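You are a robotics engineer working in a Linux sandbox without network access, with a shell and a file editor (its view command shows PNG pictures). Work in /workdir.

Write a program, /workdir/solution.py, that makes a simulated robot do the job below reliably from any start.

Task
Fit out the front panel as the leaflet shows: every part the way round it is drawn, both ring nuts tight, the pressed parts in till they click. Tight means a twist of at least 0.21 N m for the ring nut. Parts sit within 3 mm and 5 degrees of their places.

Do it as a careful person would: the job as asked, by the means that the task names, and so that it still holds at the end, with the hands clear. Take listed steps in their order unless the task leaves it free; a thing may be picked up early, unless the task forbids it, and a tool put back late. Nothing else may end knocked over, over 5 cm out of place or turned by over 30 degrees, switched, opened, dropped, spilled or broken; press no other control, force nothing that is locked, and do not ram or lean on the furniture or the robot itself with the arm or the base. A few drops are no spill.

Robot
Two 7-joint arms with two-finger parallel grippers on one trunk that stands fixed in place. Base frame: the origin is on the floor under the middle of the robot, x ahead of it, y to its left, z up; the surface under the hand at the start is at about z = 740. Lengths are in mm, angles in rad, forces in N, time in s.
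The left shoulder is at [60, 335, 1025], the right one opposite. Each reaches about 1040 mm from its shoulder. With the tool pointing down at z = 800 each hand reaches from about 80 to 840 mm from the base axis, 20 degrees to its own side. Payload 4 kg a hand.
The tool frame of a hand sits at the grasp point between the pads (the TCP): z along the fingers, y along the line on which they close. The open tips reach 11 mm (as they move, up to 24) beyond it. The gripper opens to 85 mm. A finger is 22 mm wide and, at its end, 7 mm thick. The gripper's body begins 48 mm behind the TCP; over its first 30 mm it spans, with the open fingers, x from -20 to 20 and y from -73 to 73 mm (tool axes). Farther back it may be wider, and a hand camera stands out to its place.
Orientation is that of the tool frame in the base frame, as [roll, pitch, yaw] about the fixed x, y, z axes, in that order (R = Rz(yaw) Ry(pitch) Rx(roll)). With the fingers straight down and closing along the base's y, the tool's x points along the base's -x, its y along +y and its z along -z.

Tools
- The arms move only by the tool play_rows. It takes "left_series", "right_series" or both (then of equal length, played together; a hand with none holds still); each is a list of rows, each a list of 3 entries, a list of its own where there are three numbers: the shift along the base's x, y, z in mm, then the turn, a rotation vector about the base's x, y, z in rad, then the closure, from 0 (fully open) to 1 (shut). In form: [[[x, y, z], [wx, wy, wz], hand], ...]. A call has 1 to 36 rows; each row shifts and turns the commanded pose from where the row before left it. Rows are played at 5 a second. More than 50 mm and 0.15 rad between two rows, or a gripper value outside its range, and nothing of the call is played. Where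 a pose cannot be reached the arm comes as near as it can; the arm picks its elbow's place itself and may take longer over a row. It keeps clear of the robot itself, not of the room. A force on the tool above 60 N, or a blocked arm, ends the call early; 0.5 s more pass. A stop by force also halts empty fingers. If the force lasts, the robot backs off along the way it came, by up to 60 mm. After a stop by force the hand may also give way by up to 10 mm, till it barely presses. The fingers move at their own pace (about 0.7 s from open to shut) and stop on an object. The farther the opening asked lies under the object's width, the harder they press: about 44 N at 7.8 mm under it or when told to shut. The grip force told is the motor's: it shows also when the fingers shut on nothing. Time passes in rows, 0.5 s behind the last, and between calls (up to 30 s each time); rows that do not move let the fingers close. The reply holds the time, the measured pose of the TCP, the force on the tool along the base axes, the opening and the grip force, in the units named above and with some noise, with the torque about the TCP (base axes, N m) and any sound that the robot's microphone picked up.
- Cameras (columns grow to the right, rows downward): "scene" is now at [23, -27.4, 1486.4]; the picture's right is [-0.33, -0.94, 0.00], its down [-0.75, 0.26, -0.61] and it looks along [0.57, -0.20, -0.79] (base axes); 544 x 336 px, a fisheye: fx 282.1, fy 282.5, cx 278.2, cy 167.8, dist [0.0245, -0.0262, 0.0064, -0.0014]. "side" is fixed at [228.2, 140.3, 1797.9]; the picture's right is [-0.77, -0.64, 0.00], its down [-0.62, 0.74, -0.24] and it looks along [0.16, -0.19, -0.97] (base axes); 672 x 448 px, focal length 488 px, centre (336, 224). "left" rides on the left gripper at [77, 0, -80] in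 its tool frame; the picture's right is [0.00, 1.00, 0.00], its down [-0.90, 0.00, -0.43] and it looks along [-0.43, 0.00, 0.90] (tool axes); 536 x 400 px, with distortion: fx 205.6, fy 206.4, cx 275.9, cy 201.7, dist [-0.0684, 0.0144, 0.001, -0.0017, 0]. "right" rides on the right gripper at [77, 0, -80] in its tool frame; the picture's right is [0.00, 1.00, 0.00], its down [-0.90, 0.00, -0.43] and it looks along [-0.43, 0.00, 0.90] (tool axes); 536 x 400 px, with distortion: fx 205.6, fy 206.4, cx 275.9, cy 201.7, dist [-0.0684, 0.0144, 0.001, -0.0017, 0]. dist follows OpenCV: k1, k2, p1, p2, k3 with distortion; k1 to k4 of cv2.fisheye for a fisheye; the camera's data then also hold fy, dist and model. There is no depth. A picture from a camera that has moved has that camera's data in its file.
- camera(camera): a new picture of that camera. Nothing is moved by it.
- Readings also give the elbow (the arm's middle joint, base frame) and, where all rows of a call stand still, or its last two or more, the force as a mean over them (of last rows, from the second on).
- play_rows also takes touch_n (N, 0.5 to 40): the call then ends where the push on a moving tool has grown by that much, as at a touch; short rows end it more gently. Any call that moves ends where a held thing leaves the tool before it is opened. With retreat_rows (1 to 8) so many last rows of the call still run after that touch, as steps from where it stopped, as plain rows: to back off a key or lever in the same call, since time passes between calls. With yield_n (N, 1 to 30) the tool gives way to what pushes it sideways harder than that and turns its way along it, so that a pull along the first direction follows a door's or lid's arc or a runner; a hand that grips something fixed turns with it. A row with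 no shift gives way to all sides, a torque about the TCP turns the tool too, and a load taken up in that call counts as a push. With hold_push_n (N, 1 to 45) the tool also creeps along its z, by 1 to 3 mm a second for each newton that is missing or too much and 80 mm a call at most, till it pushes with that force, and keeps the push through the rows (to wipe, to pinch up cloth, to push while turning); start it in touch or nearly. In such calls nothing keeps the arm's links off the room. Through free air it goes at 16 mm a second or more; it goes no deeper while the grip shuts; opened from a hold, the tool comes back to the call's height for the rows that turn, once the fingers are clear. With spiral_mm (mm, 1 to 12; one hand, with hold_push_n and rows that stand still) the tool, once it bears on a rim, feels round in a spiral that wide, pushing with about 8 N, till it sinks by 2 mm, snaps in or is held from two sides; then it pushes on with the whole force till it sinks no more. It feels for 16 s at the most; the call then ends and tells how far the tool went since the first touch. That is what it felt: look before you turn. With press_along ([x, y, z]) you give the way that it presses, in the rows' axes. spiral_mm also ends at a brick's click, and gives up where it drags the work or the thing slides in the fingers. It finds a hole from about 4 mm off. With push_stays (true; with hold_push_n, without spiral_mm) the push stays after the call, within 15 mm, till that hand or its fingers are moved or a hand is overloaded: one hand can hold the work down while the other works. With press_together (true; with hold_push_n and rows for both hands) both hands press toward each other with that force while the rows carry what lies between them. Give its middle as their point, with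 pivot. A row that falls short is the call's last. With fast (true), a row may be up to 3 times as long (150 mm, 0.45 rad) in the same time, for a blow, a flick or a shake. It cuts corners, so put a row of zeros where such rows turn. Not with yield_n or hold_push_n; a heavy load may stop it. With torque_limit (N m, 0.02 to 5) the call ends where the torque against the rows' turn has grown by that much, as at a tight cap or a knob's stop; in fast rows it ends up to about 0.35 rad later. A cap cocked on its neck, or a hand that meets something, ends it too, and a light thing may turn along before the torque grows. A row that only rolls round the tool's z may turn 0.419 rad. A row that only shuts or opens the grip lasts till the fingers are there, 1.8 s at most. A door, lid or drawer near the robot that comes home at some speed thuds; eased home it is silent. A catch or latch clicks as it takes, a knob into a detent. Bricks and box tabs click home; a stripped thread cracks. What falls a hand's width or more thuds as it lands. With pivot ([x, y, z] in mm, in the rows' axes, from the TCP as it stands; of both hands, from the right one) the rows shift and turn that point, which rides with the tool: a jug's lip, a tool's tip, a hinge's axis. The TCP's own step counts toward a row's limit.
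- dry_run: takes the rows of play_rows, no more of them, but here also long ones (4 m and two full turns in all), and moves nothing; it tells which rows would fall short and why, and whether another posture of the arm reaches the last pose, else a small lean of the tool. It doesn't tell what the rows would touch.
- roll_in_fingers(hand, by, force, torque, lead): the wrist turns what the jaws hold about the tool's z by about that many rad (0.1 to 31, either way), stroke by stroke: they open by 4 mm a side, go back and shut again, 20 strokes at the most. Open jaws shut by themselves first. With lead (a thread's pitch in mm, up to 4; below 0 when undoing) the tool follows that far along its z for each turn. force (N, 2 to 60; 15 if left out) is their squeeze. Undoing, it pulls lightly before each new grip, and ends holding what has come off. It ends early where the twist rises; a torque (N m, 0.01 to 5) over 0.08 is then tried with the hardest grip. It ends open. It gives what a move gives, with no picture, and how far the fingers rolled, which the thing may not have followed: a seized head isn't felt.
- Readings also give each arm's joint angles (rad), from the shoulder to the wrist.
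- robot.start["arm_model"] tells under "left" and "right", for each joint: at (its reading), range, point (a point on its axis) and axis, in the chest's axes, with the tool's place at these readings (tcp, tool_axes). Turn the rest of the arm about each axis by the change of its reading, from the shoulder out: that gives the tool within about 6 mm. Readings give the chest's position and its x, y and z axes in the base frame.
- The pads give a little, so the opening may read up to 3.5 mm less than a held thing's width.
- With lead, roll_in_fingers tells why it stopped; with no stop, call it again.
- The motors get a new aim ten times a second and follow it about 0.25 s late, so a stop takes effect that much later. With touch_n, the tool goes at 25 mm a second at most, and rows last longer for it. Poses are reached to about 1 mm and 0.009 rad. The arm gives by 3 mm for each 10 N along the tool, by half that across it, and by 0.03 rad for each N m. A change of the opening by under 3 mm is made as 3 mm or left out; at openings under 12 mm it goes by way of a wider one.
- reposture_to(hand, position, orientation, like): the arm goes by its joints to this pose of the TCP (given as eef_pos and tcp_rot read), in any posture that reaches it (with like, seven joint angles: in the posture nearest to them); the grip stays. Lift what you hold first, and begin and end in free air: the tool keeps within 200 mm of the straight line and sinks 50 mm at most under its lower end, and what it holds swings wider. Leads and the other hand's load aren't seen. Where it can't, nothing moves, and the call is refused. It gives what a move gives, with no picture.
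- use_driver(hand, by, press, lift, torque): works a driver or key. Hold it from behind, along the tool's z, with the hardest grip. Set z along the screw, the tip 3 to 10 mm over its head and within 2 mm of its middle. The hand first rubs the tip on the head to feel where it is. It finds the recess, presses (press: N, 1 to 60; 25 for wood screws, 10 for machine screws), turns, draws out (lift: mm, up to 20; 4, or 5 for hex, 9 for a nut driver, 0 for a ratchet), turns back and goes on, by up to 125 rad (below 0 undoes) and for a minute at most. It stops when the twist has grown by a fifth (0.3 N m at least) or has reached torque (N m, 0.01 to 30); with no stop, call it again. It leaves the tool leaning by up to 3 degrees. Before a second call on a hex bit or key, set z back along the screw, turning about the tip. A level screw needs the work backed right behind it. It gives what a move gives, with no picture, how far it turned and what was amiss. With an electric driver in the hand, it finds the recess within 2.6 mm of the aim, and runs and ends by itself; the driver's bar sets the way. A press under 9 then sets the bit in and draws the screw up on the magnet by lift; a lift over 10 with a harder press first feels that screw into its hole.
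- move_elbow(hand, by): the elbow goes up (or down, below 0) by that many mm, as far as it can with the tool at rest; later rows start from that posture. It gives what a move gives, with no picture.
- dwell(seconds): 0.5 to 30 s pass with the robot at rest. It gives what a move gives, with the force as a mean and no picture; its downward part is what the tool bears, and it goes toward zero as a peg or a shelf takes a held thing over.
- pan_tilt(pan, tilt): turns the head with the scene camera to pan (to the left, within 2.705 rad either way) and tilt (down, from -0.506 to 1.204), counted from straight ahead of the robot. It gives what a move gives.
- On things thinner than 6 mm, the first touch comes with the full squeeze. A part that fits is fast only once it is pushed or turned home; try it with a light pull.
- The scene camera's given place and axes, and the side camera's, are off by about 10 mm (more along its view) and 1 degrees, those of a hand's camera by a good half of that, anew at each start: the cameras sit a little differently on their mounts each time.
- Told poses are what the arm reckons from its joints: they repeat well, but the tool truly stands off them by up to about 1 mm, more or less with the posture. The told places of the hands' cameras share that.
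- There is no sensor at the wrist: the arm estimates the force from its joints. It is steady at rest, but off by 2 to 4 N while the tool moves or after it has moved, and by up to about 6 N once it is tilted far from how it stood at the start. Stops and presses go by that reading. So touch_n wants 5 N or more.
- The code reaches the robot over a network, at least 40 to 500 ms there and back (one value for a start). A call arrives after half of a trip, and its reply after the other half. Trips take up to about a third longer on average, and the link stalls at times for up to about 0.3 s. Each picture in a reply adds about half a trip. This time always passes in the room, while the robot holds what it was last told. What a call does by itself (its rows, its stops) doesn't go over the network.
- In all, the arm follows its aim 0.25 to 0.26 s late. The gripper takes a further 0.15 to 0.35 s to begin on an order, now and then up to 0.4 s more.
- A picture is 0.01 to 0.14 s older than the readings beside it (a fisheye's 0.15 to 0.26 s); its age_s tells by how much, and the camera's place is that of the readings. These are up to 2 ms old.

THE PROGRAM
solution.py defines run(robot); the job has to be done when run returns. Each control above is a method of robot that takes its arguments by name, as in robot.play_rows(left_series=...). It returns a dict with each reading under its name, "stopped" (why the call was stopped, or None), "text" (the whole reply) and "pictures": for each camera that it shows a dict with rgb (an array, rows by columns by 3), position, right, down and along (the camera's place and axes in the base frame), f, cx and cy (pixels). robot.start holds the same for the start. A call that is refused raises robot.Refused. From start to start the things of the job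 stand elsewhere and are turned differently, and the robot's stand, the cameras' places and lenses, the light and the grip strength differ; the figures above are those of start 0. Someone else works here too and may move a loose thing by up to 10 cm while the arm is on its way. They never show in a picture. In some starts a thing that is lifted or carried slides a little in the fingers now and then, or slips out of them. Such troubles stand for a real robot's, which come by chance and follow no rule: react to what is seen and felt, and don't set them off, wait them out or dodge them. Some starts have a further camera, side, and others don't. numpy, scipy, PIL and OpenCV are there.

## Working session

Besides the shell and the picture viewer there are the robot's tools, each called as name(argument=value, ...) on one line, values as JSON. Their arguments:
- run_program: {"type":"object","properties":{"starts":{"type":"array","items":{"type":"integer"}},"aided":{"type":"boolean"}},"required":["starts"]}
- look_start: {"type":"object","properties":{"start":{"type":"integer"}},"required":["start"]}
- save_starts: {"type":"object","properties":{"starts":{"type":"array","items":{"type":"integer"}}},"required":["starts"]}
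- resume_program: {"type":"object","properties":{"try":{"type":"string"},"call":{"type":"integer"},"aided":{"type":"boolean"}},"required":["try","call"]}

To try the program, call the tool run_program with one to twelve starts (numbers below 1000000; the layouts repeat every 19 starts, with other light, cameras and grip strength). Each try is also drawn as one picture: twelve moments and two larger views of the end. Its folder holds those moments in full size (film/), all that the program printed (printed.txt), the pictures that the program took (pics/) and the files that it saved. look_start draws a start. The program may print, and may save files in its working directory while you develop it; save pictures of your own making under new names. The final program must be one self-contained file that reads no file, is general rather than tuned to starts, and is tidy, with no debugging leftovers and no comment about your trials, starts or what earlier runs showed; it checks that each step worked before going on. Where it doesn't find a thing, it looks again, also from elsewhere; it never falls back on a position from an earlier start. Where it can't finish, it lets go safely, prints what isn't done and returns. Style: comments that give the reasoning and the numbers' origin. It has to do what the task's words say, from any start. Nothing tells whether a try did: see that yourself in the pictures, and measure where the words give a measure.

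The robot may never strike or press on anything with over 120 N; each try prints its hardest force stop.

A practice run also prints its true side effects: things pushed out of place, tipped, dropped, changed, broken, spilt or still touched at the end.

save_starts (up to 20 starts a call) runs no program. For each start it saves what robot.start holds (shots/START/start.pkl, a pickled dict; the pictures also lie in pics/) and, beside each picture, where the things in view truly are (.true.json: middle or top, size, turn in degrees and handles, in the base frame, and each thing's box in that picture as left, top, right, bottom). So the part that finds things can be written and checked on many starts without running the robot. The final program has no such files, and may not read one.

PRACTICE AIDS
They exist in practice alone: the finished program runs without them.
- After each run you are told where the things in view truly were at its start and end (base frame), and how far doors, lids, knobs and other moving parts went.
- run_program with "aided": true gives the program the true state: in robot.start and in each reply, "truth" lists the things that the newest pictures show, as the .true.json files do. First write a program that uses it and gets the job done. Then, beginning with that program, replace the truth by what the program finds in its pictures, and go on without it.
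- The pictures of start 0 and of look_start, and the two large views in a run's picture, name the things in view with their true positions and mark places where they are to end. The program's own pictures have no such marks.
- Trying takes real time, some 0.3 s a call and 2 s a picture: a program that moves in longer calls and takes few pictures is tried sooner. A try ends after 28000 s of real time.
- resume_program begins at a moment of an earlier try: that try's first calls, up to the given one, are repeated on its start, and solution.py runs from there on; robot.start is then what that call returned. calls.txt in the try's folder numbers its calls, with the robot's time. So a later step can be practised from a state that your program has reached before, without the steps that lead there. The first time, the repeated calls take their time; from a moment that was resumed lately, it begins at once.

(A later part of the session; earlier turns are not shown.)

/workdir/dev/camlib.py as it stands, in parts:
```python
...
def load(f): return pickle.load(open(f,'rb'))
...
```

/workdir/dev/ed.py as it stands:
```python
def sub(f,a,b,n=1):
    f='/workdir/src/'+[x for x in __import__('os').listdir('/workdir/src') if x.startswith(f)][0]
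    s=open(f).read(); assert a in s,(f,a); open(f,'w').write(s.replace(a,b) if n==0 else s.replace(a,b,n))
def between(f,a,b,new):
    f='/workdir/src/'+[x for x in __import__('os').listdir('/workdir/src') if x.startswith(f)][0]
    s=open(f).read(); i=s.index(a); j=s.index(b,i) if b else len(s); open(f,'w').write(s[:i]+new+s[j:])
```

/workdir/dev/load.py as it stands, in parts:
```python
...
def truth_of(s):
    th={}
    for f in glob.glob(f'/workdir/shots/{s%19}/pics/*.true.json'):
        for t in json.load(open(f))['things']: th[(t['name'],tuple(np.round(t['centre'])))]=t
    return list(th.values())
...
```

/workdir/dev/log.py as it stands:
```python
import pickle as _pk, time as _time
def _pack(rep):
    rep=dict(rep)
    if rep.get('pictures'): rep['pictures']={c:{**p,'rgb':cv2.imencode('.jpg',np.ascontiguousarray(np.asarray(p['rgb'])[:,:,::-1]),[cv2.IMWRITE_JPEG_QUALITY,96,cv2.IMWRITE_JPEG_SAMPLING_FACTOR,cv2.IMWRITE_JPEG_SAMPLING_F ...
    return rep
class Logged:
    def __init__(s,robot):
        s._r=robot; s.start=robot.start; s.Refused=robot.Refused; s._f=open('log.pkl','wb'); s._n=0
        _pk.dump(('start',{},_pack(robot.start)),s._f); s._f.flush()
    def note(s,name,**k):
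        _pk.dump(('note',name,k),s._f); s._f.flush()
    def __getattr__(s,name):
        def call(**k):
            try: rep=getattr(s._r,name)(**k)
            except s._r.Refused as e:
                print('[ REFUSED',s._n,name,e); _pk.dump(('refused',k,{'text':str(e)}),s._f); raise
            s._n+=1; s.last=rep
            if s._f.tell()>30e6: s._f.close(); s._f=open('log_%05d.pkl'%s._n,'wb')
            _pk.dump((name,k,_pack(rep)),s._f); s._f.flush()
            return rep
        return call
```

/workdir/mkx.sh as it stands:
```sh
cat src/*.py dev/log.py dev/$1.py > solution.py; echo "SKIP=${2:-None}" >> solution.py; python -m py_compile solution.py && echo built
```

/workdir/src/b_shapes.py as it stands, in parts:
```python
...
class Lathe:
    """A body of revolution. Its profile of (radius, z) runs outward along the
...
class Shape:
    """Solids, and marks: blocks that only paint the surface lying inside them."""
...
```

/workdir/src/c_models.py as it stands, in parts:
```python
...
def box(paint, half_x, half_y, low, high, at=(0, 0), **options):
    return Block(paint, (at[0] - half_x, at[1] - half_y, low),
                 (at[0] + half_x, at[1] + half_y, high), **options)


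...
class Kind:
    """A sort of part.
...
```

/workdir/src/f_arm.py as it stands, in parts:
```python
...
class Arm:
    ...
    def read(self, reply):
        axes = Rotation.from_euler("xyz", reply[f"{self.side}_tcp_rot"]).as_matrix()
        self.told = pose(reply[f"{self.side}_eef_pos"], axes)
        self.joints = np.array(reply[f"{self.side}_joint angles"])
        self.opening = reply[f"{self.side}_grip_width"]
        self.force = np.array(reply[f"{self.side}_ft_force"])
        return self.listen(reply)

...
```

```bash
cd /workdir && export OMP_NUM_THREADS=1 && python - <<'EOF'
exec(open('dev/load.py').read())
for s in range(18):
    for t in truth_of(s):
        if 'knob' in t['name'] and t['tilt']>3: print(s,t['centre'],t['size'],t['tilt'])
EOF
sed -n 120,160p src/b_shapes.py; cat src/e1_relief.py
```

```text
0 [553.0, -411.0, 748.0] [20.0, 20.0, 17.0] 180
12 [568.0, -259.0, 748.0] [20.0, 20.0, 17.0] 180
            self.add(shape, frame)

    def add(self, shape, frame):
        towards = apply(frame, shape.middle) - self.eye
        near = np.arange(len(self.rays))
        if length(towards) > shape.radius:
            limit = np.sqrt(towards @ towards - shape.radius ** 2)
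            near = np.flatnonzero(self.rays @ towards >= limit)
        if not len(near):
            return
        eye = apply(inverse(frame), self.eye)
        rays = self.rays[near] @ frame[:3, :3].astype(np.float32)
        depth, paint, up = self.depth[near], self.paint[near], self.up[near]
        for solid in shape.solids:
            hit, reach, normals, paints = solid.cast(eye, rays)
            first = reach < depth[hit]
            hit = hit[first]
            depth[hit], up[hit] = reach[first], np.maximum(normals[first] @ frame[2, :3], 0)
            paint[hit] = np.broadcast_to(paints, first.shape)[first]
        own = np.flatnonzero(depth < self.depth[near])
        points = eye + rays[own] * depth[own, None]
        for mark in shape.marks:
            paint[own[mark.holds(points)]] = mark.paint
        self.depth[near], self.paint[near], self.up[near] = depth, paint, up

    def including(self, shape, frame):
        other = copy.copy(self)
        other.depth, other.paint, other.up = self.depth.copy(), self.paint.copy(), self.up.copy()
        other.add(shape, frame)
        return other

    def painted(self, name):
        return (self.paint == PAINT[name]).reshape(self.size)

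    def known(self):
        return ~self.painted("unknown")

    def colours(self, tops=TOPS, sides=SIDES):
        side = sides.take(self.paint, 0)
        return (side + (tops.take(self.paint, 0) - side) * self.up[:, None]).reshape(*self.size, 3)


# --------------------------------------------------------------------------
# Room for the hand: a map of how high things stand, in cells of 1 mm.
# --------------------------------------------------------------------------
MAP_LOW, MAP_SIZE = np.array([-450, -800]), np.array([1100, 1600])


def cell_of(points):
    return tuple(np.rint(points[:, :2] - MAP_LOW).astype(int).T)


class Relief:
    def __init__(self, things, under=None):
        self.grown = {}
        if under:
            self.heights = under.heights.copy()
        else:
            x, y = np.ogrid[:MAP_SIZE[0], :MAP_SIZE[1]]
            x, y = x + MAP_LOW[0], y + MAP_LOW[1]
            leaflet = np.clip((x - LEAFLET_FOOT) * np.tan(LEAFLET_LEAN), 0, 270)
            self.heights = np.where((x > LEAFLET_FOOT) & (abs(y) <= LEAFLET_HALF), leaflet, TABLE)
            # Beyond the table's far and side edges stand walls and other furniture.
            self.heights = np.where((x > 440) | (y < WALL), 1500, self.heights)
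            self.heights = np.where(y > 600, 300, self.heights).astype(np.float32)
        for shape, frame in things:
            for solid in shape.solids:
                points = apply(frame, solid.points)
                outline = cv2.convexHull(np.rint(points[:, 1::-1] - MAP_LOW[::-1]).astype(np.int32))
                column, row, width, height = cv2.boundingRect(outline)
                top = np.full((height, width), TABLE, np.float32)
                cv2.fillConvexPoly(top, outline - (column, row), points[:, 2].max())
                cells = self.heights[row:row + height, column:column + width]
                np.maximum(cells, top, out=cells)

    def under(self, points, within=0):
        """The greatest height within so many mm of each point."""
        if within not in self.grown:
            size = (2 * within + 1,) * 2
            form = cv2.MORPH_ELLIPSE if within < 4 else cv2.MORPH_RECT
            self.grown[within] = cv2.dilate(self.heights, cv2.getStructuringElement(form, size))
        cells = (np.asarray(points)[..., :2] - (MAP_LOW - 0.5)).astype(int)
        return self.grown[within].take(cells[..., 0] * MAP_SIZE[1] + cells[..., 1], mode="clip")

    def room(self, frame, points, within, shifts=0 * Z):
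        """How far points of a frame could sink before they met something; one
        value for each of the shifts."""
        points = apply(frame, points) + shifts[..., None, :]
        return (points[..., 2] - self.under(points, within)).min(-1)


BARE = Relief(FIXED[1:])


def face_points(blocks, spacing):
    """Points on those faces of the hand's blocks that can face down."""
    points = []
    for block in blocks:
        low, high = block.points.min(0), block.points.max(0)
        lines = [np.linspace(a, b, int(np.ceil((b - a) / spacing)) + 1) for a, b in zip(low, high)]
        grid = np.stack(np.meshgrid(*lines), -1).reshape(-1, 3)
        points.append(grid[(grid[:, 0] == low[0]) | (grid[:, 0] == high[0]) | (grid[:, 2] == high[2])])
    return np.vstack(points)


@functools.lru_cache(maxsize=None)
def hand_points(*openings):
    """Points of the fingers at these openings, and coarser ones of the rest of the hand."""
    solids = [gripper_shape(opening).solids for opening in openings]
    return (np.vstack([face_points(blocks[:4], 3.7) for blocks in solids]),
            face_points(solids[-1][4:], 11))
```

```bash
cd /workdir && export OMP_NUM_THREADS=1 && cat > /tmp/e.py <<'EOF'
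exec(open('/workdir/dev/ed.py').read())
between('b_','''    """Solids, and marks''','        self.low, self.high = ','''    """Solids; trim, which is drawn but bears no weight; and marks, which are
    blocks that only paint the surface lying inside them."""

    def __init__(self, *solids, trim=(), marks=()):
        self.solids, self.marks = (*solids, *trim), marks
        self.points = np.vstack([solid.points for solid in solids])
''')
between('c_','KNOB = Kind(','\n# The leaflet','''KNOB = Kind("pointer knob",
            Shape(Lathe("ink", (0, 0), (3.2, 0), "black", (10.2, 0), (10.2, 16), (8, 16),
                        "yellow", (8, 17.4), (0, 17.4)),
                  box("white", 0.85, 0.9, 1, 15, (9.85, 0)),
                  trim=[box("ink", 3.45, 0.6, 16, 18.6, (4.75, 0))]),
            (0, 16), 12, keyed=True, press=(0, 17))
''')
EOF
python /tmp/e.py; sh mkx.sh x6
```

```text
built
```

run_program(starts=[19,21,22,27,31,35,37,39,42,49], aided=true)

```text
start 19: the program crashed; ended at 956 s after 381 calls; force stops 0; side effects: none; picture: runs/017_start19/film.png
truly, at the start (base frame, mm): black insulating ring middle [420.0, -222.0, 759.0], turned 2.0 degrees; red insulating ring middle [416.0, -282.0, 759.0], turned 170.0 degrees; vent louvre middle [574.0, 99.0, 765.0], turned -73.0 degrees; current meter middle [345.0, 145.0, 768.0], turned 104.0 degrees; rocker switch middle [514.0, 215.0, 762.0], turned -132.0 degrees; green lamp middle [435.0, 311.0, 746.0], turned -137.0 degrees; yellow lamp middle [547.0, -160.0, 761.0], turned -4.0 degrees; dust cap middle [351.0, 38.0, 763.0], turned -108.0 degrees; dust cap middle [385.0, 274.0, 748.0], turned 86.0 degrees; white scale ring middle [583.0, -205.0, 759.0], turned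 -90.0 degrees; blue scale ring middle [568.0, -294.0, 759.0], turned 149.0 degrees; pointer knob middle [553.0, -411.0, 748.0], turned -43.0 degrees; pointer knob middle [457.0, 47.0, 763.0], turned -61.0 degrees; ring nut middle [423.0, -345.0, 760.0], turned -90.0 degrees; ring nut middle [503.0, -345.0, 760.0], turned -90.0 degrees; panel plate middle [498.0, -60.0, 783.0], turned -90.0 degrees
truly, at the end (base frame, mm): black insulating ring middle [426.0, -20.0, 787.0], turned 10.0 degrees; red insulating ring middle [426.0, -101.0, 787.0], turned 174.0 degrees; vent louvre middle [574.0, 99.0, 765.0], turned -73.0 degrees; current meter middle [345.0, 145.0, 768.0], turned 104.0 degrees; rocker switch middle [514.0, 215.0, 762.0], turned -132.0 degrees; green lamp middle [435.0, 311.0, 746.0], turned -137.0 degrees; yellow lamp middle [547.0, -160.0, 761.0], turned -4.0 degrees; dust cap middle [394.0, 50.0, 766.0], turned 16.0 degrees; dust cap middle [426.0, -20.0, 804.0], turned 29.0 degrees; white scale ring middle [583.0, -205.0, 759.0], turned -90.0 degrees; blue scale ring middle [568.0, -294.0, 759.0], turned 149.0 degrees; pointer knob middle [553.0, -411.0, 748.0], turned -43.0 degrees; pointer knob middle [457.0, 47.0, 763.0], turned -61.0 degrees; ring nut middle [426.0, -100.0, 797.0], turned -101.0 degrees; ring nut middle [426.0, -20.0, 797.0], turned -94.0 degrees; panel plate middle [498.0, -60.0, 783.0], turned -90.0 degrees
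dust cap: the part left the fingers; looking again 1 [ 956  232 c381]
Traceback (most recent call last):
  File "solution.py", line 2070, in run
    with contextlib.redirect_stdout(tee): _run(robot)
                                          ~~~~^^^^^^^
  File "solution.py", line 1969, in run
    job.do_step(kind, np.array(seat, float))
    ~~~~~~~~~~~^^^^^^^^^^^^^^^^^^^^^^^^^^^^^
  File "solution.py", line 1940, in do_step
    self.press(part, seat, gripped=kind in (WHITE_SCALE, BLUE_SCALE) and presses == 1)
    ~~~~~~~~~~^^^^^^^^^^^^^^^^^^^^^^^^^^^^^^^^^^^^^^^^^^^^^^^^^^^^^^^^^^^^^^^^^^^^^^^^
  File "solution.py", line 2012, in g
    if after: after(s,r,b,*a,**k)
              ~~~~~^^^^^^^^^^^^^^
TypeError: run.<locals>.<lambda>() got an unexpected keyword argument 'gripped'

start 21: the program crashed; ended at 895 s after 338 calls; force stops 0; side effects: none; picture: runs/017_start21/film.png
truly, at the start (base frame, mm): black insulating ring middle [323.0, -55.0, 759.0], turned -90.0 degrees; red insulating ring middle [323.0, -125.0, 759.0], turned -90.0 degrees; vent louvre middle [499.0, 318.0, 765.0], turned -77.0 degrees; current meter middle [404.0, 431.0, 761.0], turned 73.0 degrees; rocker switch middle [416.0, 310.0, 762.0], turned -135.0 degrees; green lamp middle [307.0, 353.0, 761.0], turned 138.0 degrees; yellow lamp middle [251.0, 138.0, 761.0], turned 16.0 degrees; dust cap middle [408.0, 188.0, 763.0], turned -128.0 degrees; dust cap middle [245.0, 348.0, 763.0], turned 49.0 degrees; white scale ring middle [483.0, -55.0, 759.0], turned -90.0 degrees; blue scale ring middle [500.0, -110.0, 759.0], turned 155.0 degrees; pointer knob middle [445.0, -181.0, 763.0], turned 84.0 degrees; pointer knob middle [236.0, 53.0, 763.0], turned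 -70.0 degrees; ring nut middle [323.0, -195.0, 760.0], turned -90.0 degrees; ring nut middle [403.0, -195.0, 760.0], turned -90.0 degrees; panel plate middle [398.0, 90.0, 783.0], turned -90.0 degrees
truly, at the end (base frame, mm): black insulating ring middle [326.0, 130.0, 787.0], turned -93.0 degrees; red insulating ring middle [327.0, 50.0, 787.0], turned -93.0 degrees; vent louvre middle [499.0, 318.0, 765.0], turned -77.0 degrees; current meter middle [404.0, 431.0, 761.0], turned 73.0 degrees; rocker switch middle [416.0, 310.0, 762.0], turned -135.0 degrees; green lamp middle [307.0, 353.0, 761.0], turned 138.0 degrees; yellow lamp middle [251.0, 138.0, 761.0], turned 16.0 degrees; dust cap middle [408.0, 188.0, 763.0], turned -128.0 degrees; dust cap middle [326.0, 130.0, 804.0], turned 62.0 degrees; white scale ring middle [483.0, -55.0, 759.0], turned -90.0 degrees; blue scale ring middle [500.0, -110.0, 759.0], turned 155.0 degrees; pointer knob middle [445.0, -181.0, 763.0], turned 84.0 degrees; pointer knob middle [236.0, 53.0, 763.0], turned -70.0 degrees; ring nut middle [326.0, 130.0, 797.0], turned -95.0 degrees; ring nut middle [326.0, 50.0, 797.0], turned -110.0 degrees; panel plate middle [398.0, 90.0, 783.0], turned -90.0 degrees
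 0 [ 895  174 c338]
Traceback (most recent call last):
  File "solution.py", line 2070, in run
    with contextlib.redirect_stdout(tee): _run(robot)
                                          ~~~~^^^^^^^
  File "solution.py", line 1969, in run
    job.do_step(kind, np.array(seat, float))
    ~~~~~~~~~~~^^^^^^^^^^^^^^^^^^^^^^^^^^^^^
  File "solution.py", line 1940, in do_step
    self.press(part, seat, gripped=kind in (WHITE_SCALE, BLUE_SCALE) and presses == 1)
    ~~~~~~~~~~^^^^^^^^^^^^^^^^^^^^^^^^^^^^^^^^^^^^^^^^^^^^^^^^^^^^^^^^^^^^^^^^^^^^^^^^
  File "solution.py", line 2012, in g
    if after: after(s,r,b,*a,**k)
              ~~~~~^^^^^^^^^^^^^^
TypeError: run.<locals>.<lambda>() got an unexpected keyword argument 'gripped'

start 22: the program crashed; ended at 1000 s after 371 calls; force stops 0; side effects: none; picture: runs/017_start22/film.png
truly, at the start (base frame, mm): black insulating ring middle [373.0, -55.0, 759.0], turned -90.0 degrees; red insulating ring middle [373.0, -125.0, 759.0], turned -90.0 degrees; vent louvre middle [509.0, 355.0, 765.0], turned -102.0 degrees; current meter middle [438.0, 255.0, 770.0], turned -90.0 degrees; rocker switch middle [484.0, 221.0, 762.0], turned 38.0 degrees; green lamp middle [416.0, 408.0, 761.0], turned 122.0 degrees; yellow lamp middle [295.0, 396.0, 761.0], turned -53.0 degrees; dust cap middle [478.0, 185.0, 763.0], turned -75.0 degrees; dust cap middle [370.0, 433.0, 748.0], turned 47.0 degrees; white scale ring middle [533.0, -55.0, 759.0], turned -90.0 degrees; blue scale ring middle [526.0, -109.0, 759.0], turned -100.0 degrees; pointer knob middle [329.0, -280.0, 748.0], turned -11.0 degrees; pointer knob middle [326.0, -89.0, 763.0], turned 155.0 degrees; ring nut middle [373.0, -195.0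, 760.0], turned -90.0 degrees; ring nut middle [453.0, -195.0, 760.0], turned -90.0 degrees; panel plate middle [448.0, 90.0, 783.0], turned -90.0 degrees
truly, at the end (base frame, mm): black insulating ring middle [376.0, 130.0, 787.0], turned -97.0 degrees; red insulating ring middle [376.0, 50.0, 787.0], turned -89.0 degrees; vent louvre middle [509.0, 355.0, 765.0], turned -102.0 degrees; current meter middle [438.0, 255.0, 770.0], turned -90.0 degrees; rocker switch middle [484.0, 221.0, 762.0], turned 38.0 degrees; green lamp middle [416.0, 408.0, 761.0], turned 122.0 degrees; yellow lamp middle [295.0, 396.0, 761.0], turned -53.0 degrees; dust cap middle [392.0, 154.0, 763.0], turned 56.0 degrees; dust cap middle [376.0, 130.0, 804.0], turned 100.0 degrees; white scale ring middle [533.0, -55.0, 759.0], turned -90.0 degrees; blue scale ring middle [526.0, -109.0, 759.0], turned -100.0 degrees; pointer knob middle [329.0, -280.0, 748.0], turned -11.0 degrees; pointer knob middle [326.0, -89.0, 763.0], turned 155.0 degrees; ring nut middle [376.0, 130.0, 797.0], turned -97.0 degrees; ring nut middle [376.0, 50.0, 797.0], turned -94.0 degrees; panel plate middle [448.0, 90.0, 783.0], turned -90.0 degrees
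dust cap: the part is no longer where it was; looking again 1 [1000  217 c371]
Traceback (most recent call last):
  File "solution.py", line 2070, in run
    with contextlib.redirect_stdout(tee): _run(robot)
                                          ~~~~^^^^^^^
  File "solution.py", line 1969, in run
    job.do_step(kind, np.array(seat, float))
    ~~~~~~~~~~~^^^^^^^^^^^^^^^^^^^^^^^^^^^^^
  File "solution.py", line 1940, in do_step
    self.press(part, seat, gripped=kind in (WHITE_SCALE, BLUE_SCALE) and presses == 1)
    ~~~~~~~~~~^^^^^^^^^^^^^^^^^^^^^^^^^^^^^^^^^^^^^^^^^^^^^^^^^^^^^^^^^^^^^^^^^^^^^^^^
  File "solution.py", line 2012, in g
    if after: after(s,r,b,*a,**k)
              ~~~~~^^^^^^^^^^^^^^
TypeError: run.<locals>.<lambda>() got an unexpected keyword argument 'gripped'

start 27: the program crashed; ended at 908 s after 337 calls; force stops 0; side effects: none; picture: runs/017_start27/film.png
truly, at the start (base frame, mm): black insulating ring middle [473.0, -155.0, 759.0], turned -90.0 degrees; red insulating ring middle [473.0, -225.0, 759.0], turned -90.0 degrees; vent louvre middle [615.0, 137.0, 765.0], turned 107.0 degrees; current meter middle [413.0, 327.0, 762.0], turned 65.0 degrees; rocker switch middle [516.0, 329.0, 752.0], turned 106.0 degrees; green lamp middle [395.0, 23.0, 761.0], turned -163.0 degrees; yellow lamp middle [543.0, -120.0, 761.0], turned -12.0 degrees; dust cap middle [570.0, 321.0, 751.0], turned 140.0 degrees; dust cap middle [387.0, 67.0, 763.0], turned 140.0 degrees; white scale ring middle [633.0, -155.0, 759.0], turned -90.0 degrees; blue scale ring middle [653.0, -232.0, 759.0], turned 100.0 degrees; pointer knob middle [399.0, -267.0, 763.0], turned 34.0 degrees; pointer knob middle [584.0, -360.0, 748.0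], turned 167.0 degrees; ring nut middle [473.0, -307.0, 760.0], turned -134.0 degrees; ring nut middle [567.0, -313.0, 760.0], turned -176.0 degrees; panel plate middle [548.0, -10.0, 783.0], turned -90.0 degrees
truly, at the end (base frame, mm): black insulating ring middle [476.0, 29.0, 787.0], turned -92.0 degrees; red insulating ring middle [477.0, -50.0, 787.0], turned -84.0 degrees; vent louvre middle [615.0, 137.0, 765.0], turned 107.0 degrees; current meter middle [413.0, 327.0, 762.0], turned 65.0 degrees; rocker switch middle [516.0, 329.0, 752.0], turned 106.0 degrees; green lamp middle [395.0, 23.0, 761.0], turned -163.0 degrees; yellow lamp middle [543.0, -120.0, 761.0], turned -12.0 degrees; dust cap middle [570.0, 321.0, 751.0], turned 140.0 degrees; dust cap middle [476.0, 30.0, 804.0], turned 139.0 degrees; white scale ring middle [633.0, -155.0, 759.0], turned -90.0 degrees; blue scale ring middle [653.0, -232.0, 759.0], turned 100.0 degrees; pointer knob middle [399.0, -267.0, 763.0], turned 34.0 degrees; pointer knob middle [584.0, -360.0, 748.0], turned 167.0 degrees; ring nut middle [476.0, 30.0, 797.0], turned -145.0 degrees; ring nut middle [476.0, -50.0, 797.0], turned 175.0 degrees; panel plate middle [548.0, -10.0, 783.0], turned -90.0 degrees
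 0 [ 908  208 c337]
Traceback (most recent call last):
  File "solution.py", line 2070, in run
    with contextlib.redirect_stdout(tee): _run(robot)
                                          ~~~~^^^^^^^
  File "solution.py", line 1969, in run
    job.do_step(kind, np.array(seat, float))
    ~~~~~~~~~~~^^^^^^^^^^^^^^^^^^^^^^^^^^^^^
  File "solution.py", line 1940, in do_step
    self.press(part, seat, gripped=kind in (WHITE_SCALE, BLUE_SCALE) and presses == 1)
    ~~~~~~~~~~^^^^^^^^^^^^^^^^^^^^^^^^^^^^^^^^^^^^^^^^^^^^^^^^^^^^^^^^^^^^^^^^^^^^^^^^
  File "solution.py", line 2012, in g
    if after: after(s,r,b,*a,**k)
              ~~~~~^^^^^^^^^^^^^^
TypeError: run.<locals>.<lambda>() got an unexpected keyword argument 'gripped'

start 31: the program crashed; ended at 851 s after 338 calls; force stops 0; side effects: none; picture: runs/017_start31/film.png
truly, at the start (base frame, mm): black insulating ring middle [373.0, -55.0, 759.0], turned -90.0 degrees; red insulating ring middle [373.0, -125.0, 759.0], turned -90.0 degrees; vent louvre middle [561.0, 277.0, 765.0], turned 78.0 degrees; current meter middle [370.0, 428.0, 761.0], turned 87.0 degrees; rocker switch middle [280.0, 129.0, 762.0], turned -145.0 degrees; green lamp middle [394.0, 196.0, 761.0], turned -107.0 degrees; yellow lamp middle [307.0, 175.0, 761.0], turned -75.0 degrees; dust cap middle [316.0, 424.0, 748.0], turned 96.0 degrees; dust cap middle [333.0, 257.0, 763.0], turned -12.0 degrees; white scale ring middle [536.0, -37.0, 759.0], turned 77.0 degrees; blue scale ring middle [554.0, -138.0, 759.0], turned -146.0 degrees; pointer knob middle [568.0, -259.0, 748.0], turned -44.0 degrees; pointer knob middle [333.0, -207.0, 763.0], turned -175.0 degrees; ring nut middle [373.0, -195.0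, 760.0], turned -90.0 degrees; ring nut middle [453.0, -195.0, 760.0], turned -90.0 degrees; panel plate middle [448.0, 90.0, 783.0], turned -90.0 degrees
truly, at the end (base frame, mm): black insulating ring middle [376.0, 131.0, 787.0], turned -93.0 degrees; red insulating ring middle [377.0, 50.0, 787.0], turned -90.0 degrees; vent louvre middle [561.0, 277.0, 765.0], turned 78.0 degrees; current meter middle [370.0, 428.0, 761.0], turned 87.0 degrees; rocker switch middle [280.0, 129.0, 762.0], turned -145.0 degrees; green lamp middle [394.0, 196.0, 761.0], turned -107.0 degrees; yellow lamp middle [307.0, 175.0, 761.0], turned -75.0 degrees; dust cap middle [316.0, 424.0, 748.0], turned 96.0 degrees; dust cap middle [376.0, 131.0, 804.0], turned -124.0 degrees; white scale ring middle [536.0, -37.0, 759.0], turned 77.0 degrees; blue scale ring middle [554.0, -138.0, 759.0], turned -146.0 degrees; pointer knob middle [568.0, -259.0, 748.0], turned -44.0 degrees; pointer knob middle [326.0, -136.0, 763.0], turned -175.0 degrees; ring nut middle [376.0, 131.0, 797.0], turned -103.0 degrees; ring nut middle [376.0, 51.0, 797.0], turned -103.0 degrees; panel plate middle [448.0, 91.0, 783.0], turned -90.0 degrees
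 0 [ 851  199 c338]
Traceback (most recent call last):
  File "solution.py", line 2070, in run
    with contextlib.redirect_stdout(tee): _run(robot)
                                          ~~~~^^^^^^^
  File "solution.py", line 1969, in run
    job.do_step(kind, np.array(seat, float))
    ~~~~~~~~~~~^^^^^^^^^^^^^^^^^^^^^^^^^^^^^
  File "solution.py", line 1940, in do_step
    self.press(part, seat, gripped=kind in (WHITE_SCALE, BLUE_SCALE) and presses == 1)
    ~~~~~~~~~~^^^^^^^^^^^^^^^^^^^^^^^^^^^^^^^^^^^^^^^^^^^^^^^^^^^^^^^^^^^^^^^^^^^^^^^^
  File "solution.py", line 2012, in g
    if after: after(s,r,b,*a,**k)
              ~~~~~^^^^^^^^^^^^^^
TypeError: run.<locals>.<lambda>() got an unexpected keyword argument 'gripped'

start 35: the program crashed; ended at 964 s after 376 calls; force stops 0; side effects: none; picture: runs/017_start35/film.png
truly, at the start (base frame, mm): black insulating ring middle [323.0, -55.0, 759.0], turned -90.0 degrees; red insulating ring middle [323.0, -125.0, 759.0], turned -90.0 degrees; vent louvre middle [489.0, 358.0, 765.0], turned -119.0 degrees; current meter middle [436.0, 246.0, 768.0], turned -73.0 degrees; rocker switch middle [256.0, 227.0, 762.0], turned 80.0 degrees; green lamp middle [394.0, 317.0, 761.0], turned -12.0 degrees; yellow lamp middle [287.0, 228.0, 761.0], turned -2.0 degrees; dust cap middle [261.0, 105.0, 763.0], turned -132.0 degrees; dust cap middle [267.0, 450.0, 748.0], turned 91.0 degrees; white scale ring middle [483.0, -55.0, 759.0], turned -90.0 degrees; blue scale ring middle [483.0, -125.0, 759.0], turned -90.0 degrees; pointer knob middle [266.0, -38.0, 763.0], turned -2.0 degrees; pointer knob middle [519.0, -174.0, 763.0], turned 100.0 degrees; ring nut middle [323.0, -195.0, 760.0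], turned -90.0 degrees; ring nut middle [421.0, -181.0, 760.0], turned -104.0 degrees; leaflet middle [664.0, 90.0, 888.0], turned -90.0 degrees
truly, at the end (base frame, mm): black insulating ring middle [326.0, 130.0, 787.0], turned -93.0 degrees; red insulating ring middle [326.0, 50.0, 787.0], turned -91.0 degrees; vent louvre middle [489.0, 358.0, 765.0], turned -119.0 degrees; current meter middle [436.0, 246.0, 768.0], turned -73.0 degrees; rocker switch middle [256.0, 227.0, 762.0], turned 80.0 degrees; green lamp middle [394.0, 317.0, 761.0], turned -12.0 degrees; yellow lamp middle [287.0, 228.0, 761.0], turned -2.0 degrees; dust cap middle [261.0, 105.0, 763.0], turned -132.0 degrees; dust cap middle [325.0, 130.0, 804.0], turned 157.0 degrees; white scale ring middle [483.0, -55.0, 759.0], turned -90.0 degrees; blue scale ring middle [483.0, -125.0, 759.0], turned -90.0 degrees; pointer knob middle [266.0, -38.0, 763.0], turned -2.0 degrees; pointer knob middle [519.0, -174.0, 763.0], turned 100.0 degrees; ring nut middle [325.0, 130.0, 797.0], turned -97.0 degrees; ring nut middle [326.0, 50.0, 797.0], turned -94.0 degrees; panel plate middle [398.0, 90.0, 783.0], turned -90.0 degrees
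ring nut: the part left the fingers; looking again 1 [ 964  216 c376]
Traceback (most recent call last):
  File "solution.py", line 2070, in run
    with contextlib.redirect_stdout(tee): _run(robot)
                                          ~~~~^^^^^^^
  File "solution.py", line 1969, in run
    job.do_step(kind, np.array(seat, float))
    ~~~~~~~~~~~^^^^^^^^^^^^^^^^^^^^^^^^^^^^^
  File "solution.py", line 1940, in do_step
    self.press(part, seat, gripped=kind in (WHITE_SCALE, BLUE_SCALE) and presses == 1)
    ~~~~~~~~~~^^^^^^^^^^^^^^^^^^^^^^^^^^^^^^^^^^^^^^^^^^^^^^^^^^^^^^^^^^^^^^^^^^^^^^^^
  File "solution.py", line 2012, in g
    if after: after(s,r,b,*a,**k)
              ~~~~~^^^^^^^^^^^^^^
TypeError: run.<locals>.<lambda>() got an unexpected keyword argument 'gripped'

start 37: the program crashed; ended at 880 s after 342 calls; force stops 0; side effects: none; picture: runs/017_start37/film.png
truly, at the start (base frame, mm): black insulating ring middle [323.0, -205.0, 759.0], turned -90.0 degrees; red insulating ring middle [323.0, -275.0, 759.0], turned -90.0 degrees; vent louvre middle [520.0, 191.0, 765.0], turned -86.0 degrees; current meter middle [380.0, 277.0, 762.0], turned -39.0 degrees; rocker switch middle [379.0, 218.0, 762.0], turned -156.0 degrees; green lamp middle [228.0, 155.0, 761.0], turned 25.0 degrees; yellow lamp middle [231.0, -141.0, 761.0], turned -163.0 degrees; dust cap middle [264.0, 203.0, 763.0], turned 38.0 degrees; dust cap middle [389.0, 149.0, 763.0], turned -87.0 degrees; white scale ring middle [483.0, -205.0, 759.0], turned -90.0 degrees; blue scale ring middle [483.0, -275.0, 759.0], turned -90.0 degrees; pointer knob middle [279.0, 59.0, 763.0], turned -101.0 degrees; pointer knob middle [397.0, -414.0, 748.0],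 turned -107.0 degrees; ring nut middle [341.0, -344.0, 760.0], turned -145.0 degrees; ring nut middle [403.0, -345.0, 760.0], turned -90.0 degrees; leaflet middle [664.0, -60.0, 888.0], turned -90.0 degrees
truly, at the end (base frame, mm): black insulating ring middle [326.0, -20.0, 787.0], turned -88.0 degrees; red insulating ring middle [326.0, -101.0, 787.0], turned -90.0 degrees; vent louvre middle [520.0, 191.0, 765.0], turned -86.0 degrees; current meter middle [380.0, 277.0, 762.0], turned -39.0 degrees; rocker switch middle [379.0, 218.0, 762.0], turned -156.0 degrees; green lamp middle [228.0, 155.0, 761.0], turned 25.0 degrees; yellow lamp middle [231.0, -141.0, 761.0], turned -163.0 degrees; dust cap middle [326.0, -20.0, 804.0], turned -14.0 degrees; dust cap middle [389.0, 149.0, 763.0], turned -87.0 degrees; white scale ring middle [483.0, -205.0, 759.0], turned -90.0 degrees; blue scale ring middle [483.0, -275.0, 759.0], turned -90.0 degrees; pointer knob middle [370.0, 42.0, 763.0], turned -101.0 degrees; pointer knob middle [397.0, -414.0, 748.0], turned -107.0 degrees; ring nut middle [326.0, -20.0, 797.0], turned -142.0 degrees; ring nut middle [326.0, -100.0, 797.0], turned -105.0 degrees; panel plate middle [398.0, -60.0, 783.0], turned -90.0 degrees
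 0 [ 880  367 c342]
Traceback (most recent call last):
  File "solution.py", line 2070, in run
    with contextlib.redirect_stdout(tee): _run(robot)
                                          ~~~~^^^^^^^
  File "solution.py", line 1969, in run
    job.do_step(kind, np.array(seat, float))
    ~~~~~~~~~~~^^^^^^^^^^^^^^^^^^^^^^^^^^^^^
  File "solution.py", line 1940, in do_step
    self.press(part, seat, gripped=kind in (WHITE_SCALE, BLUE_SCALE) and presses == 1)
    ~~~~~~~~~~^^^^^^^^^^^^^^^^^^^^^^^^^^^^^^^^^^^^^^^^^^^^^^^^^^^^^^^^^^^^^^^^^^^^^^^^
  File "solution.py", line 2012, in g
    if after: after(s,r,b,*a,**k)
              ~~~~~^^^^^^^^^^^^^^
TypeError: run.<locals>.<lambda>() got an unexpected keyword argument 'gripped'

start 39: the program crashed; ended at 953 s after 366 calls; force stops 0; side effects: none; picture: runs/017_start39/film.png
truly, at the start (base frame, mm): black insulating ring middle [423.0, -105.0, 759.0], turned -90.0 degrees; red insulating ring middle [423.0, -175.0, 759.0], turned -90.0 degrees; vent louvre middle [574.0, 262.0, 765.0], turned 88.0 degrees; current meter middle [510.0, 393.0, 754.0], turned -179.0 degrees; rocker switch middle [455.0, 229.0, 762.0], turned 155.0 degrees; green lamp middle [370.0, 378.0, 746.0], turned 48.0 degrees; yellow lamp middle [463.0, -85.0, 761.0], turned 51.0 degrees; dust cap middle [385.0, 385.0, 748.0], turned 147.0 degrees; dust cap middle [327.0, 46.0, 763.0], turned -18.0 degrees; white scale ring middle [567.0, -115.0, 759.0], turned 163.0 degrees; blue scale ring middle [571.0, -188.0, 759.0], turned -4.0 degrees; pointer knob middle [386.0, -111.0, 763.0], turned -89.0 degrees; pointer knob middle [411.0, -58.0, 763.0], turned 70.0 degrees; ring nut middle [423.0, -245.0, 760.0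], turned -90.0 degrees; ring nut middle [503.0, -245.0, 760.0], turned -90.0 degrees; panel plate middle [498.0, 40.0, 783.0], turned -90.0 degrees
truly, at the end (base frame, mm): black insulating ring middle [426.0, 80.0, 787.0], turned -94.0 degrees; red insulating ring middle [426.0, 1.0, 787.0], turned -85.0 degrees; vent louvre middle [574.0, 262.0, 765.0], turned 88.0 degrees; current meter middle [510.0, 393.0, 754.0], turned -179.0 degrees; rocker switch middle [455.0, 229.0, 762.0], turned 155.0 degrees; green lamp middle [370.0, 378.0, 746.0], turned 48.0 degrees; yellow lamp middle [463.0, -85.0, 761.0], turned 51.0 degrees; dust cap middle [385.0, 385.0, 748.0], turned 147.0 degrees; dust cap middle [426.0, 80.0, 804.0], turned 46.0 degrees; white scale ring middle [567.0, -115.0, 759.0], turned 163.0 degrees; blue scale ring middle [571.0, -188.0, 759.0], turned -4.0 degrees; pointer knob middle [386.0, -111.0, 763.0], turned -89.0 degrees; pointer knob middle [411.0, -58.0, 763.0], turned 70.0 degrees; ring nut middle [426.0, 80.0, 797.0], turned -104.0 degrees; ring nut middle [426.0, 0.0, 797.0], turned -89.0 degrees; panel plate middle [498.0, 40.0, 783.0], turned -90.0 degrees
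dust cap: there is no clear way for the hand; looking again
dust cap: there is no clear way for the hand; looking again 2 [ 953  229 c366]
Traceback (most recent call last):
  File "solution.py", line 2070, in run
    with contextlib.redirect_stdout(tee): _run(robot)
                                          ~~~~^^^^^^^
  File "solution.py", line 1969, in run
    job.do_step(kind, np.array(seat, float))
    ~~~~~~~~~~~^^^^^^^^^^^^^^^^^^^^^^^^^^^^^
  File "solution.py", line 1940, in do_step
    self.press(part, seat, gripped=kind in (WHITE_SCALE, BLUE_SCALE) and presses == 1)
    ~~~~~~~~~~^^^^^^^^^^^^^^^^^^^^^^^^^^^^^^^^^^^^^^^^^^^^^^^^^^^^^^^^^^^^^^^^^^^^^^^^
  File "solution.py", line 2012, in g
    if after: after(s,r,b,*a,**k)
              ~~~~~^^^^^^^^^^^^^^
TypeError: run.<locals>.<lambda>() got an unexpected keyword argument 'gripped'

start 42: the program crashed; ended at 926 s after 339 calls; force stops 0; side effects: none; picture: runs/017_start42/film.png
truly, at the start (base frame, mm): black insulating ring middle [473.0, -105.0, 759.0], turned -90.0 degrees; red insulating ring middle [473.0, -175.0, 759.0], turned -90.0 degrees; vent louvre middle [628.0, 338.0, 765.0], turned 108.0 degrees; current meter middle [588.0, 174.0, 768.0], turned 148.0 degrees; rocker switch middle [504.0, 275.0, 762.0], turned -173.0 degrees; green lamp middle [535.0, 155.0, 761.0], turned -85.0 degrees; yellow lamp middle [400.0, 344.0, 761.0], turned -145.0 degrees; dust cap middle [582.0, 240.0, 763.0], turned 40.0 degrees; dust cap middle [383.0, 174.0, 763.0], turned 11.0 degrees; white scale ring middle [633.0, -105.0, 759.0], turned -90.0 degrees; blue scale ring middle [633.0, -175.0, 759.0], turned -90.0 degrees; pointer knob middle [400.0, -142.0, 763.0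], turned 33.0 degrees; pointer knob middle [516.0, -340.0, 748.0], turned 151.0 degrees; ring nut middle [473.0, -245.0, 760.0], turned -90.0 degrees; ring nut middle [553.0, -245.0, 760.0], turned -90.0 degrees; panel plate middle [548.0, 40.0, 783.0], turned -90.0 degrees
truly, at the end (base frame, mm): black insulating ring middle [476.0, 80.0, 787.0], turned -85.0 degrees; red insulating ring middle [477.0, -1.0, 787.0], turned -88.0 degrees; vent louvre middle [628.0, 338.0, 765.0], turned 108.0 degrees; current meter middle [588.0, 174.0, 768.0], turned 148.0 degrees; rocker switch middle [504.0, 275.0, 762.0], turned -173.0 degrees; green lamp middle [535.0, 155.0, 761.0], turned -85.0 degrees; yellow lamp middle [400.0, 344.0, 761.0], turned -145.0 degrees; dust cap middle [582.0, 240.0, 763.0], turned 40.0 degrees; dust cap middle [476.0, 80.0, 804.0], turned -15.0 degrees; white scale ring middle [633.0, -105.0, 759.0], turned -90.0 degrees; blue scale ring middle [633.0, -175.0, 759.0], turned -90.0 degrees; pointer knob middle [400.0, -142.0, 763.0], turned 33.0 degrees; pointer knob middle [516.0, -340.0, 748.0], turned 151.0 degrees; ring nut middle [476.0, 80.0, 797.0], turned -93.0 degrees; ring nut middle [476.0, 0.0, 797.0], turned -100.0 degrees; panel plate middle [548.0, 40.0, 783.0], turned -90.0 degrees
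 0 [ 926  209 c338]
Traceback (most recent call last):
  File "solution.py", line 2070, in run
    with contextlib.redirect_stdout(tee): _run(robot)
                                          ~~~~^^^^^^^
  File "solution.py", line 1969, in run
    job.do_step(kind, np.array(seat, float))
    ~~~~~~~~~~~^^^^^^^^^^^^^^^^^^^^^^^^^^^^^
  File "solution.py", line 1940, in do_step
    self.press(part, seat, gripped=kind in (WHITE_SCALE, BLUE_SCALE) and presses == 1)
    ~~~~~~~~~~^^^^^^^^^^^^^^^^^^^^^^^^^^^^^^^^^^^^^^^^^^^^^^^^^^^^^^^^^^^^^^^^^^^^^^^^
  File "solution.py", line 2012, in g
    if after: after(s,r,b,*a,**k)
              ~~~~~^^^^^^^^^^^^^^
TypeError: run.<locals>.<lambda>() got an unexpected keyword argument 'gripped'

start 49: the program crashed; ended at 888 s after 348 calls; force stops 0; side effects: none; picture: runs/017_start49/film.png
truly, at the start (base frame, mm): black insulating ring middle [435.0, -173.0, 759.0], turned 72.0 degrees; red insulating ring middle [433.0, -236.0, 759.0], turned 165.0 degrees; vent louvre middle [577.0, 250.0, 765.0], turned 81.0 degrees; current meter middle [371.0, 355.0, 753.0], turned -140.0 degrees; rocker switch middle [428.0, 343.0, 747.0], turned 84.0 degrees; green lamp middle [332.0, 113.0, 761.0], turned 159.0 degrees; yellow lamp middle [469.0, 92.0, 761.0], turned 27.0 degrees; dust cap middle [509.0, 224.0, 763.0], turned -173.0 degrees; dust cap middle [467.0, 342.0, 748.0], turned 19.0 degrees; white scale ring middle [583.0, -155.0, 759.0], turned -90.0 degrees; blue scale ring middle [583.0, -225.0, 759.0], turned -90.0 degrees; pointer knob middle [331.0, -68.0, 763.0], turned -56.0 degrees; pointer knob middle [348.0, -225.0, 763.0], turned 34.0 degrees; ring nut middle [423.0, -295.0, 760.0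], turned -90.0 degrees; ring nut middle [529.0, -292.0, 760.0], turned -120.0 degrees; panel plate middle [498.0, -10.0, 783.0], turned -90.0 degrees
truly, at the end (base frame, mm): black insulating ring middle [426.0, 30.0, 787.0], turned 64.0 degrees; red insulating ring middle [426.0, -50.0, 787.0], turned 163.0 degrees; vent louvre middle [577.0, 250.0, 765.0], turned 81.0 degrees; current meter middle [371.0, 355.0, 753.0], turned -140.0 degrees; rocker switch middle [428.0, 343.0, 747.0], turned 84.0 degrees; green lamp middle [332.0, 113.0, 761.0], turned 159.0 degrees; yellow lamp middle [469.0, 92.0, 761.0], turned 27.0 degrees; dust cap middle [426.0, 30.0, 804.0], turned -56.0 degrees; dust cap middle [467.0, 342.0, 748.0], turned 19.0 degrees; white scale ring middle [583.0, -155.0, 759.0], turned -90.0 degrees; blue scale ring middle [583.0, -225.0, 759.0], turned -90.0 degrees; pointer knob middle [331.0, -68.0, 763.0], turned -56.0 degrees; pointer knob middle [348.0, -225.0, 763.0], turned 34.0 degrees; ring nut middle [426.0, -50.0, 797.0], turned -94.0 degrees; ring nut middle [426.0, 30.0, 797.0], turned -137.0 degrees; panel plate middle [498.0, -10.0, 783.0], turned -90.0 degrees
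 0 [ 888  209 c348]
Traceback (most recent call last):
  File "solution.py", line 2070, in run
    with contextlib.redirect_stdout(tee): _run(robot)
                                          ~~~~^^^^^^^
  File "solution.py", line 1969, in run
    job.do_step(kind, np.array(seat, float))
    ~~~~~~~~~~~^^^^^^^^^^^^^^^^^^^^^^^^^^^^^
  File "solution.py", line 1940, in do_step
    self.press(part, seat, gripped=kind in (WHITE_SCALE, BLUE_SCALE) and presses == 1)
    ~~~~~~~~~~^^^^^^^^^^^^^^^^^^^^^^^^^^^^^^^^^^^^^^^^^^^^^^^^^^^^^^^^^^^^^^^^^^^^^^^^
  File "solution.py", line 2012, in g
    if after: after(s,r,b,*a,**k)
              ~~~~~^^^^^^^^^^^^^^
TypeError: run.<locals>.<lambda>() got an unexpected keyword argument 'gripped'
```

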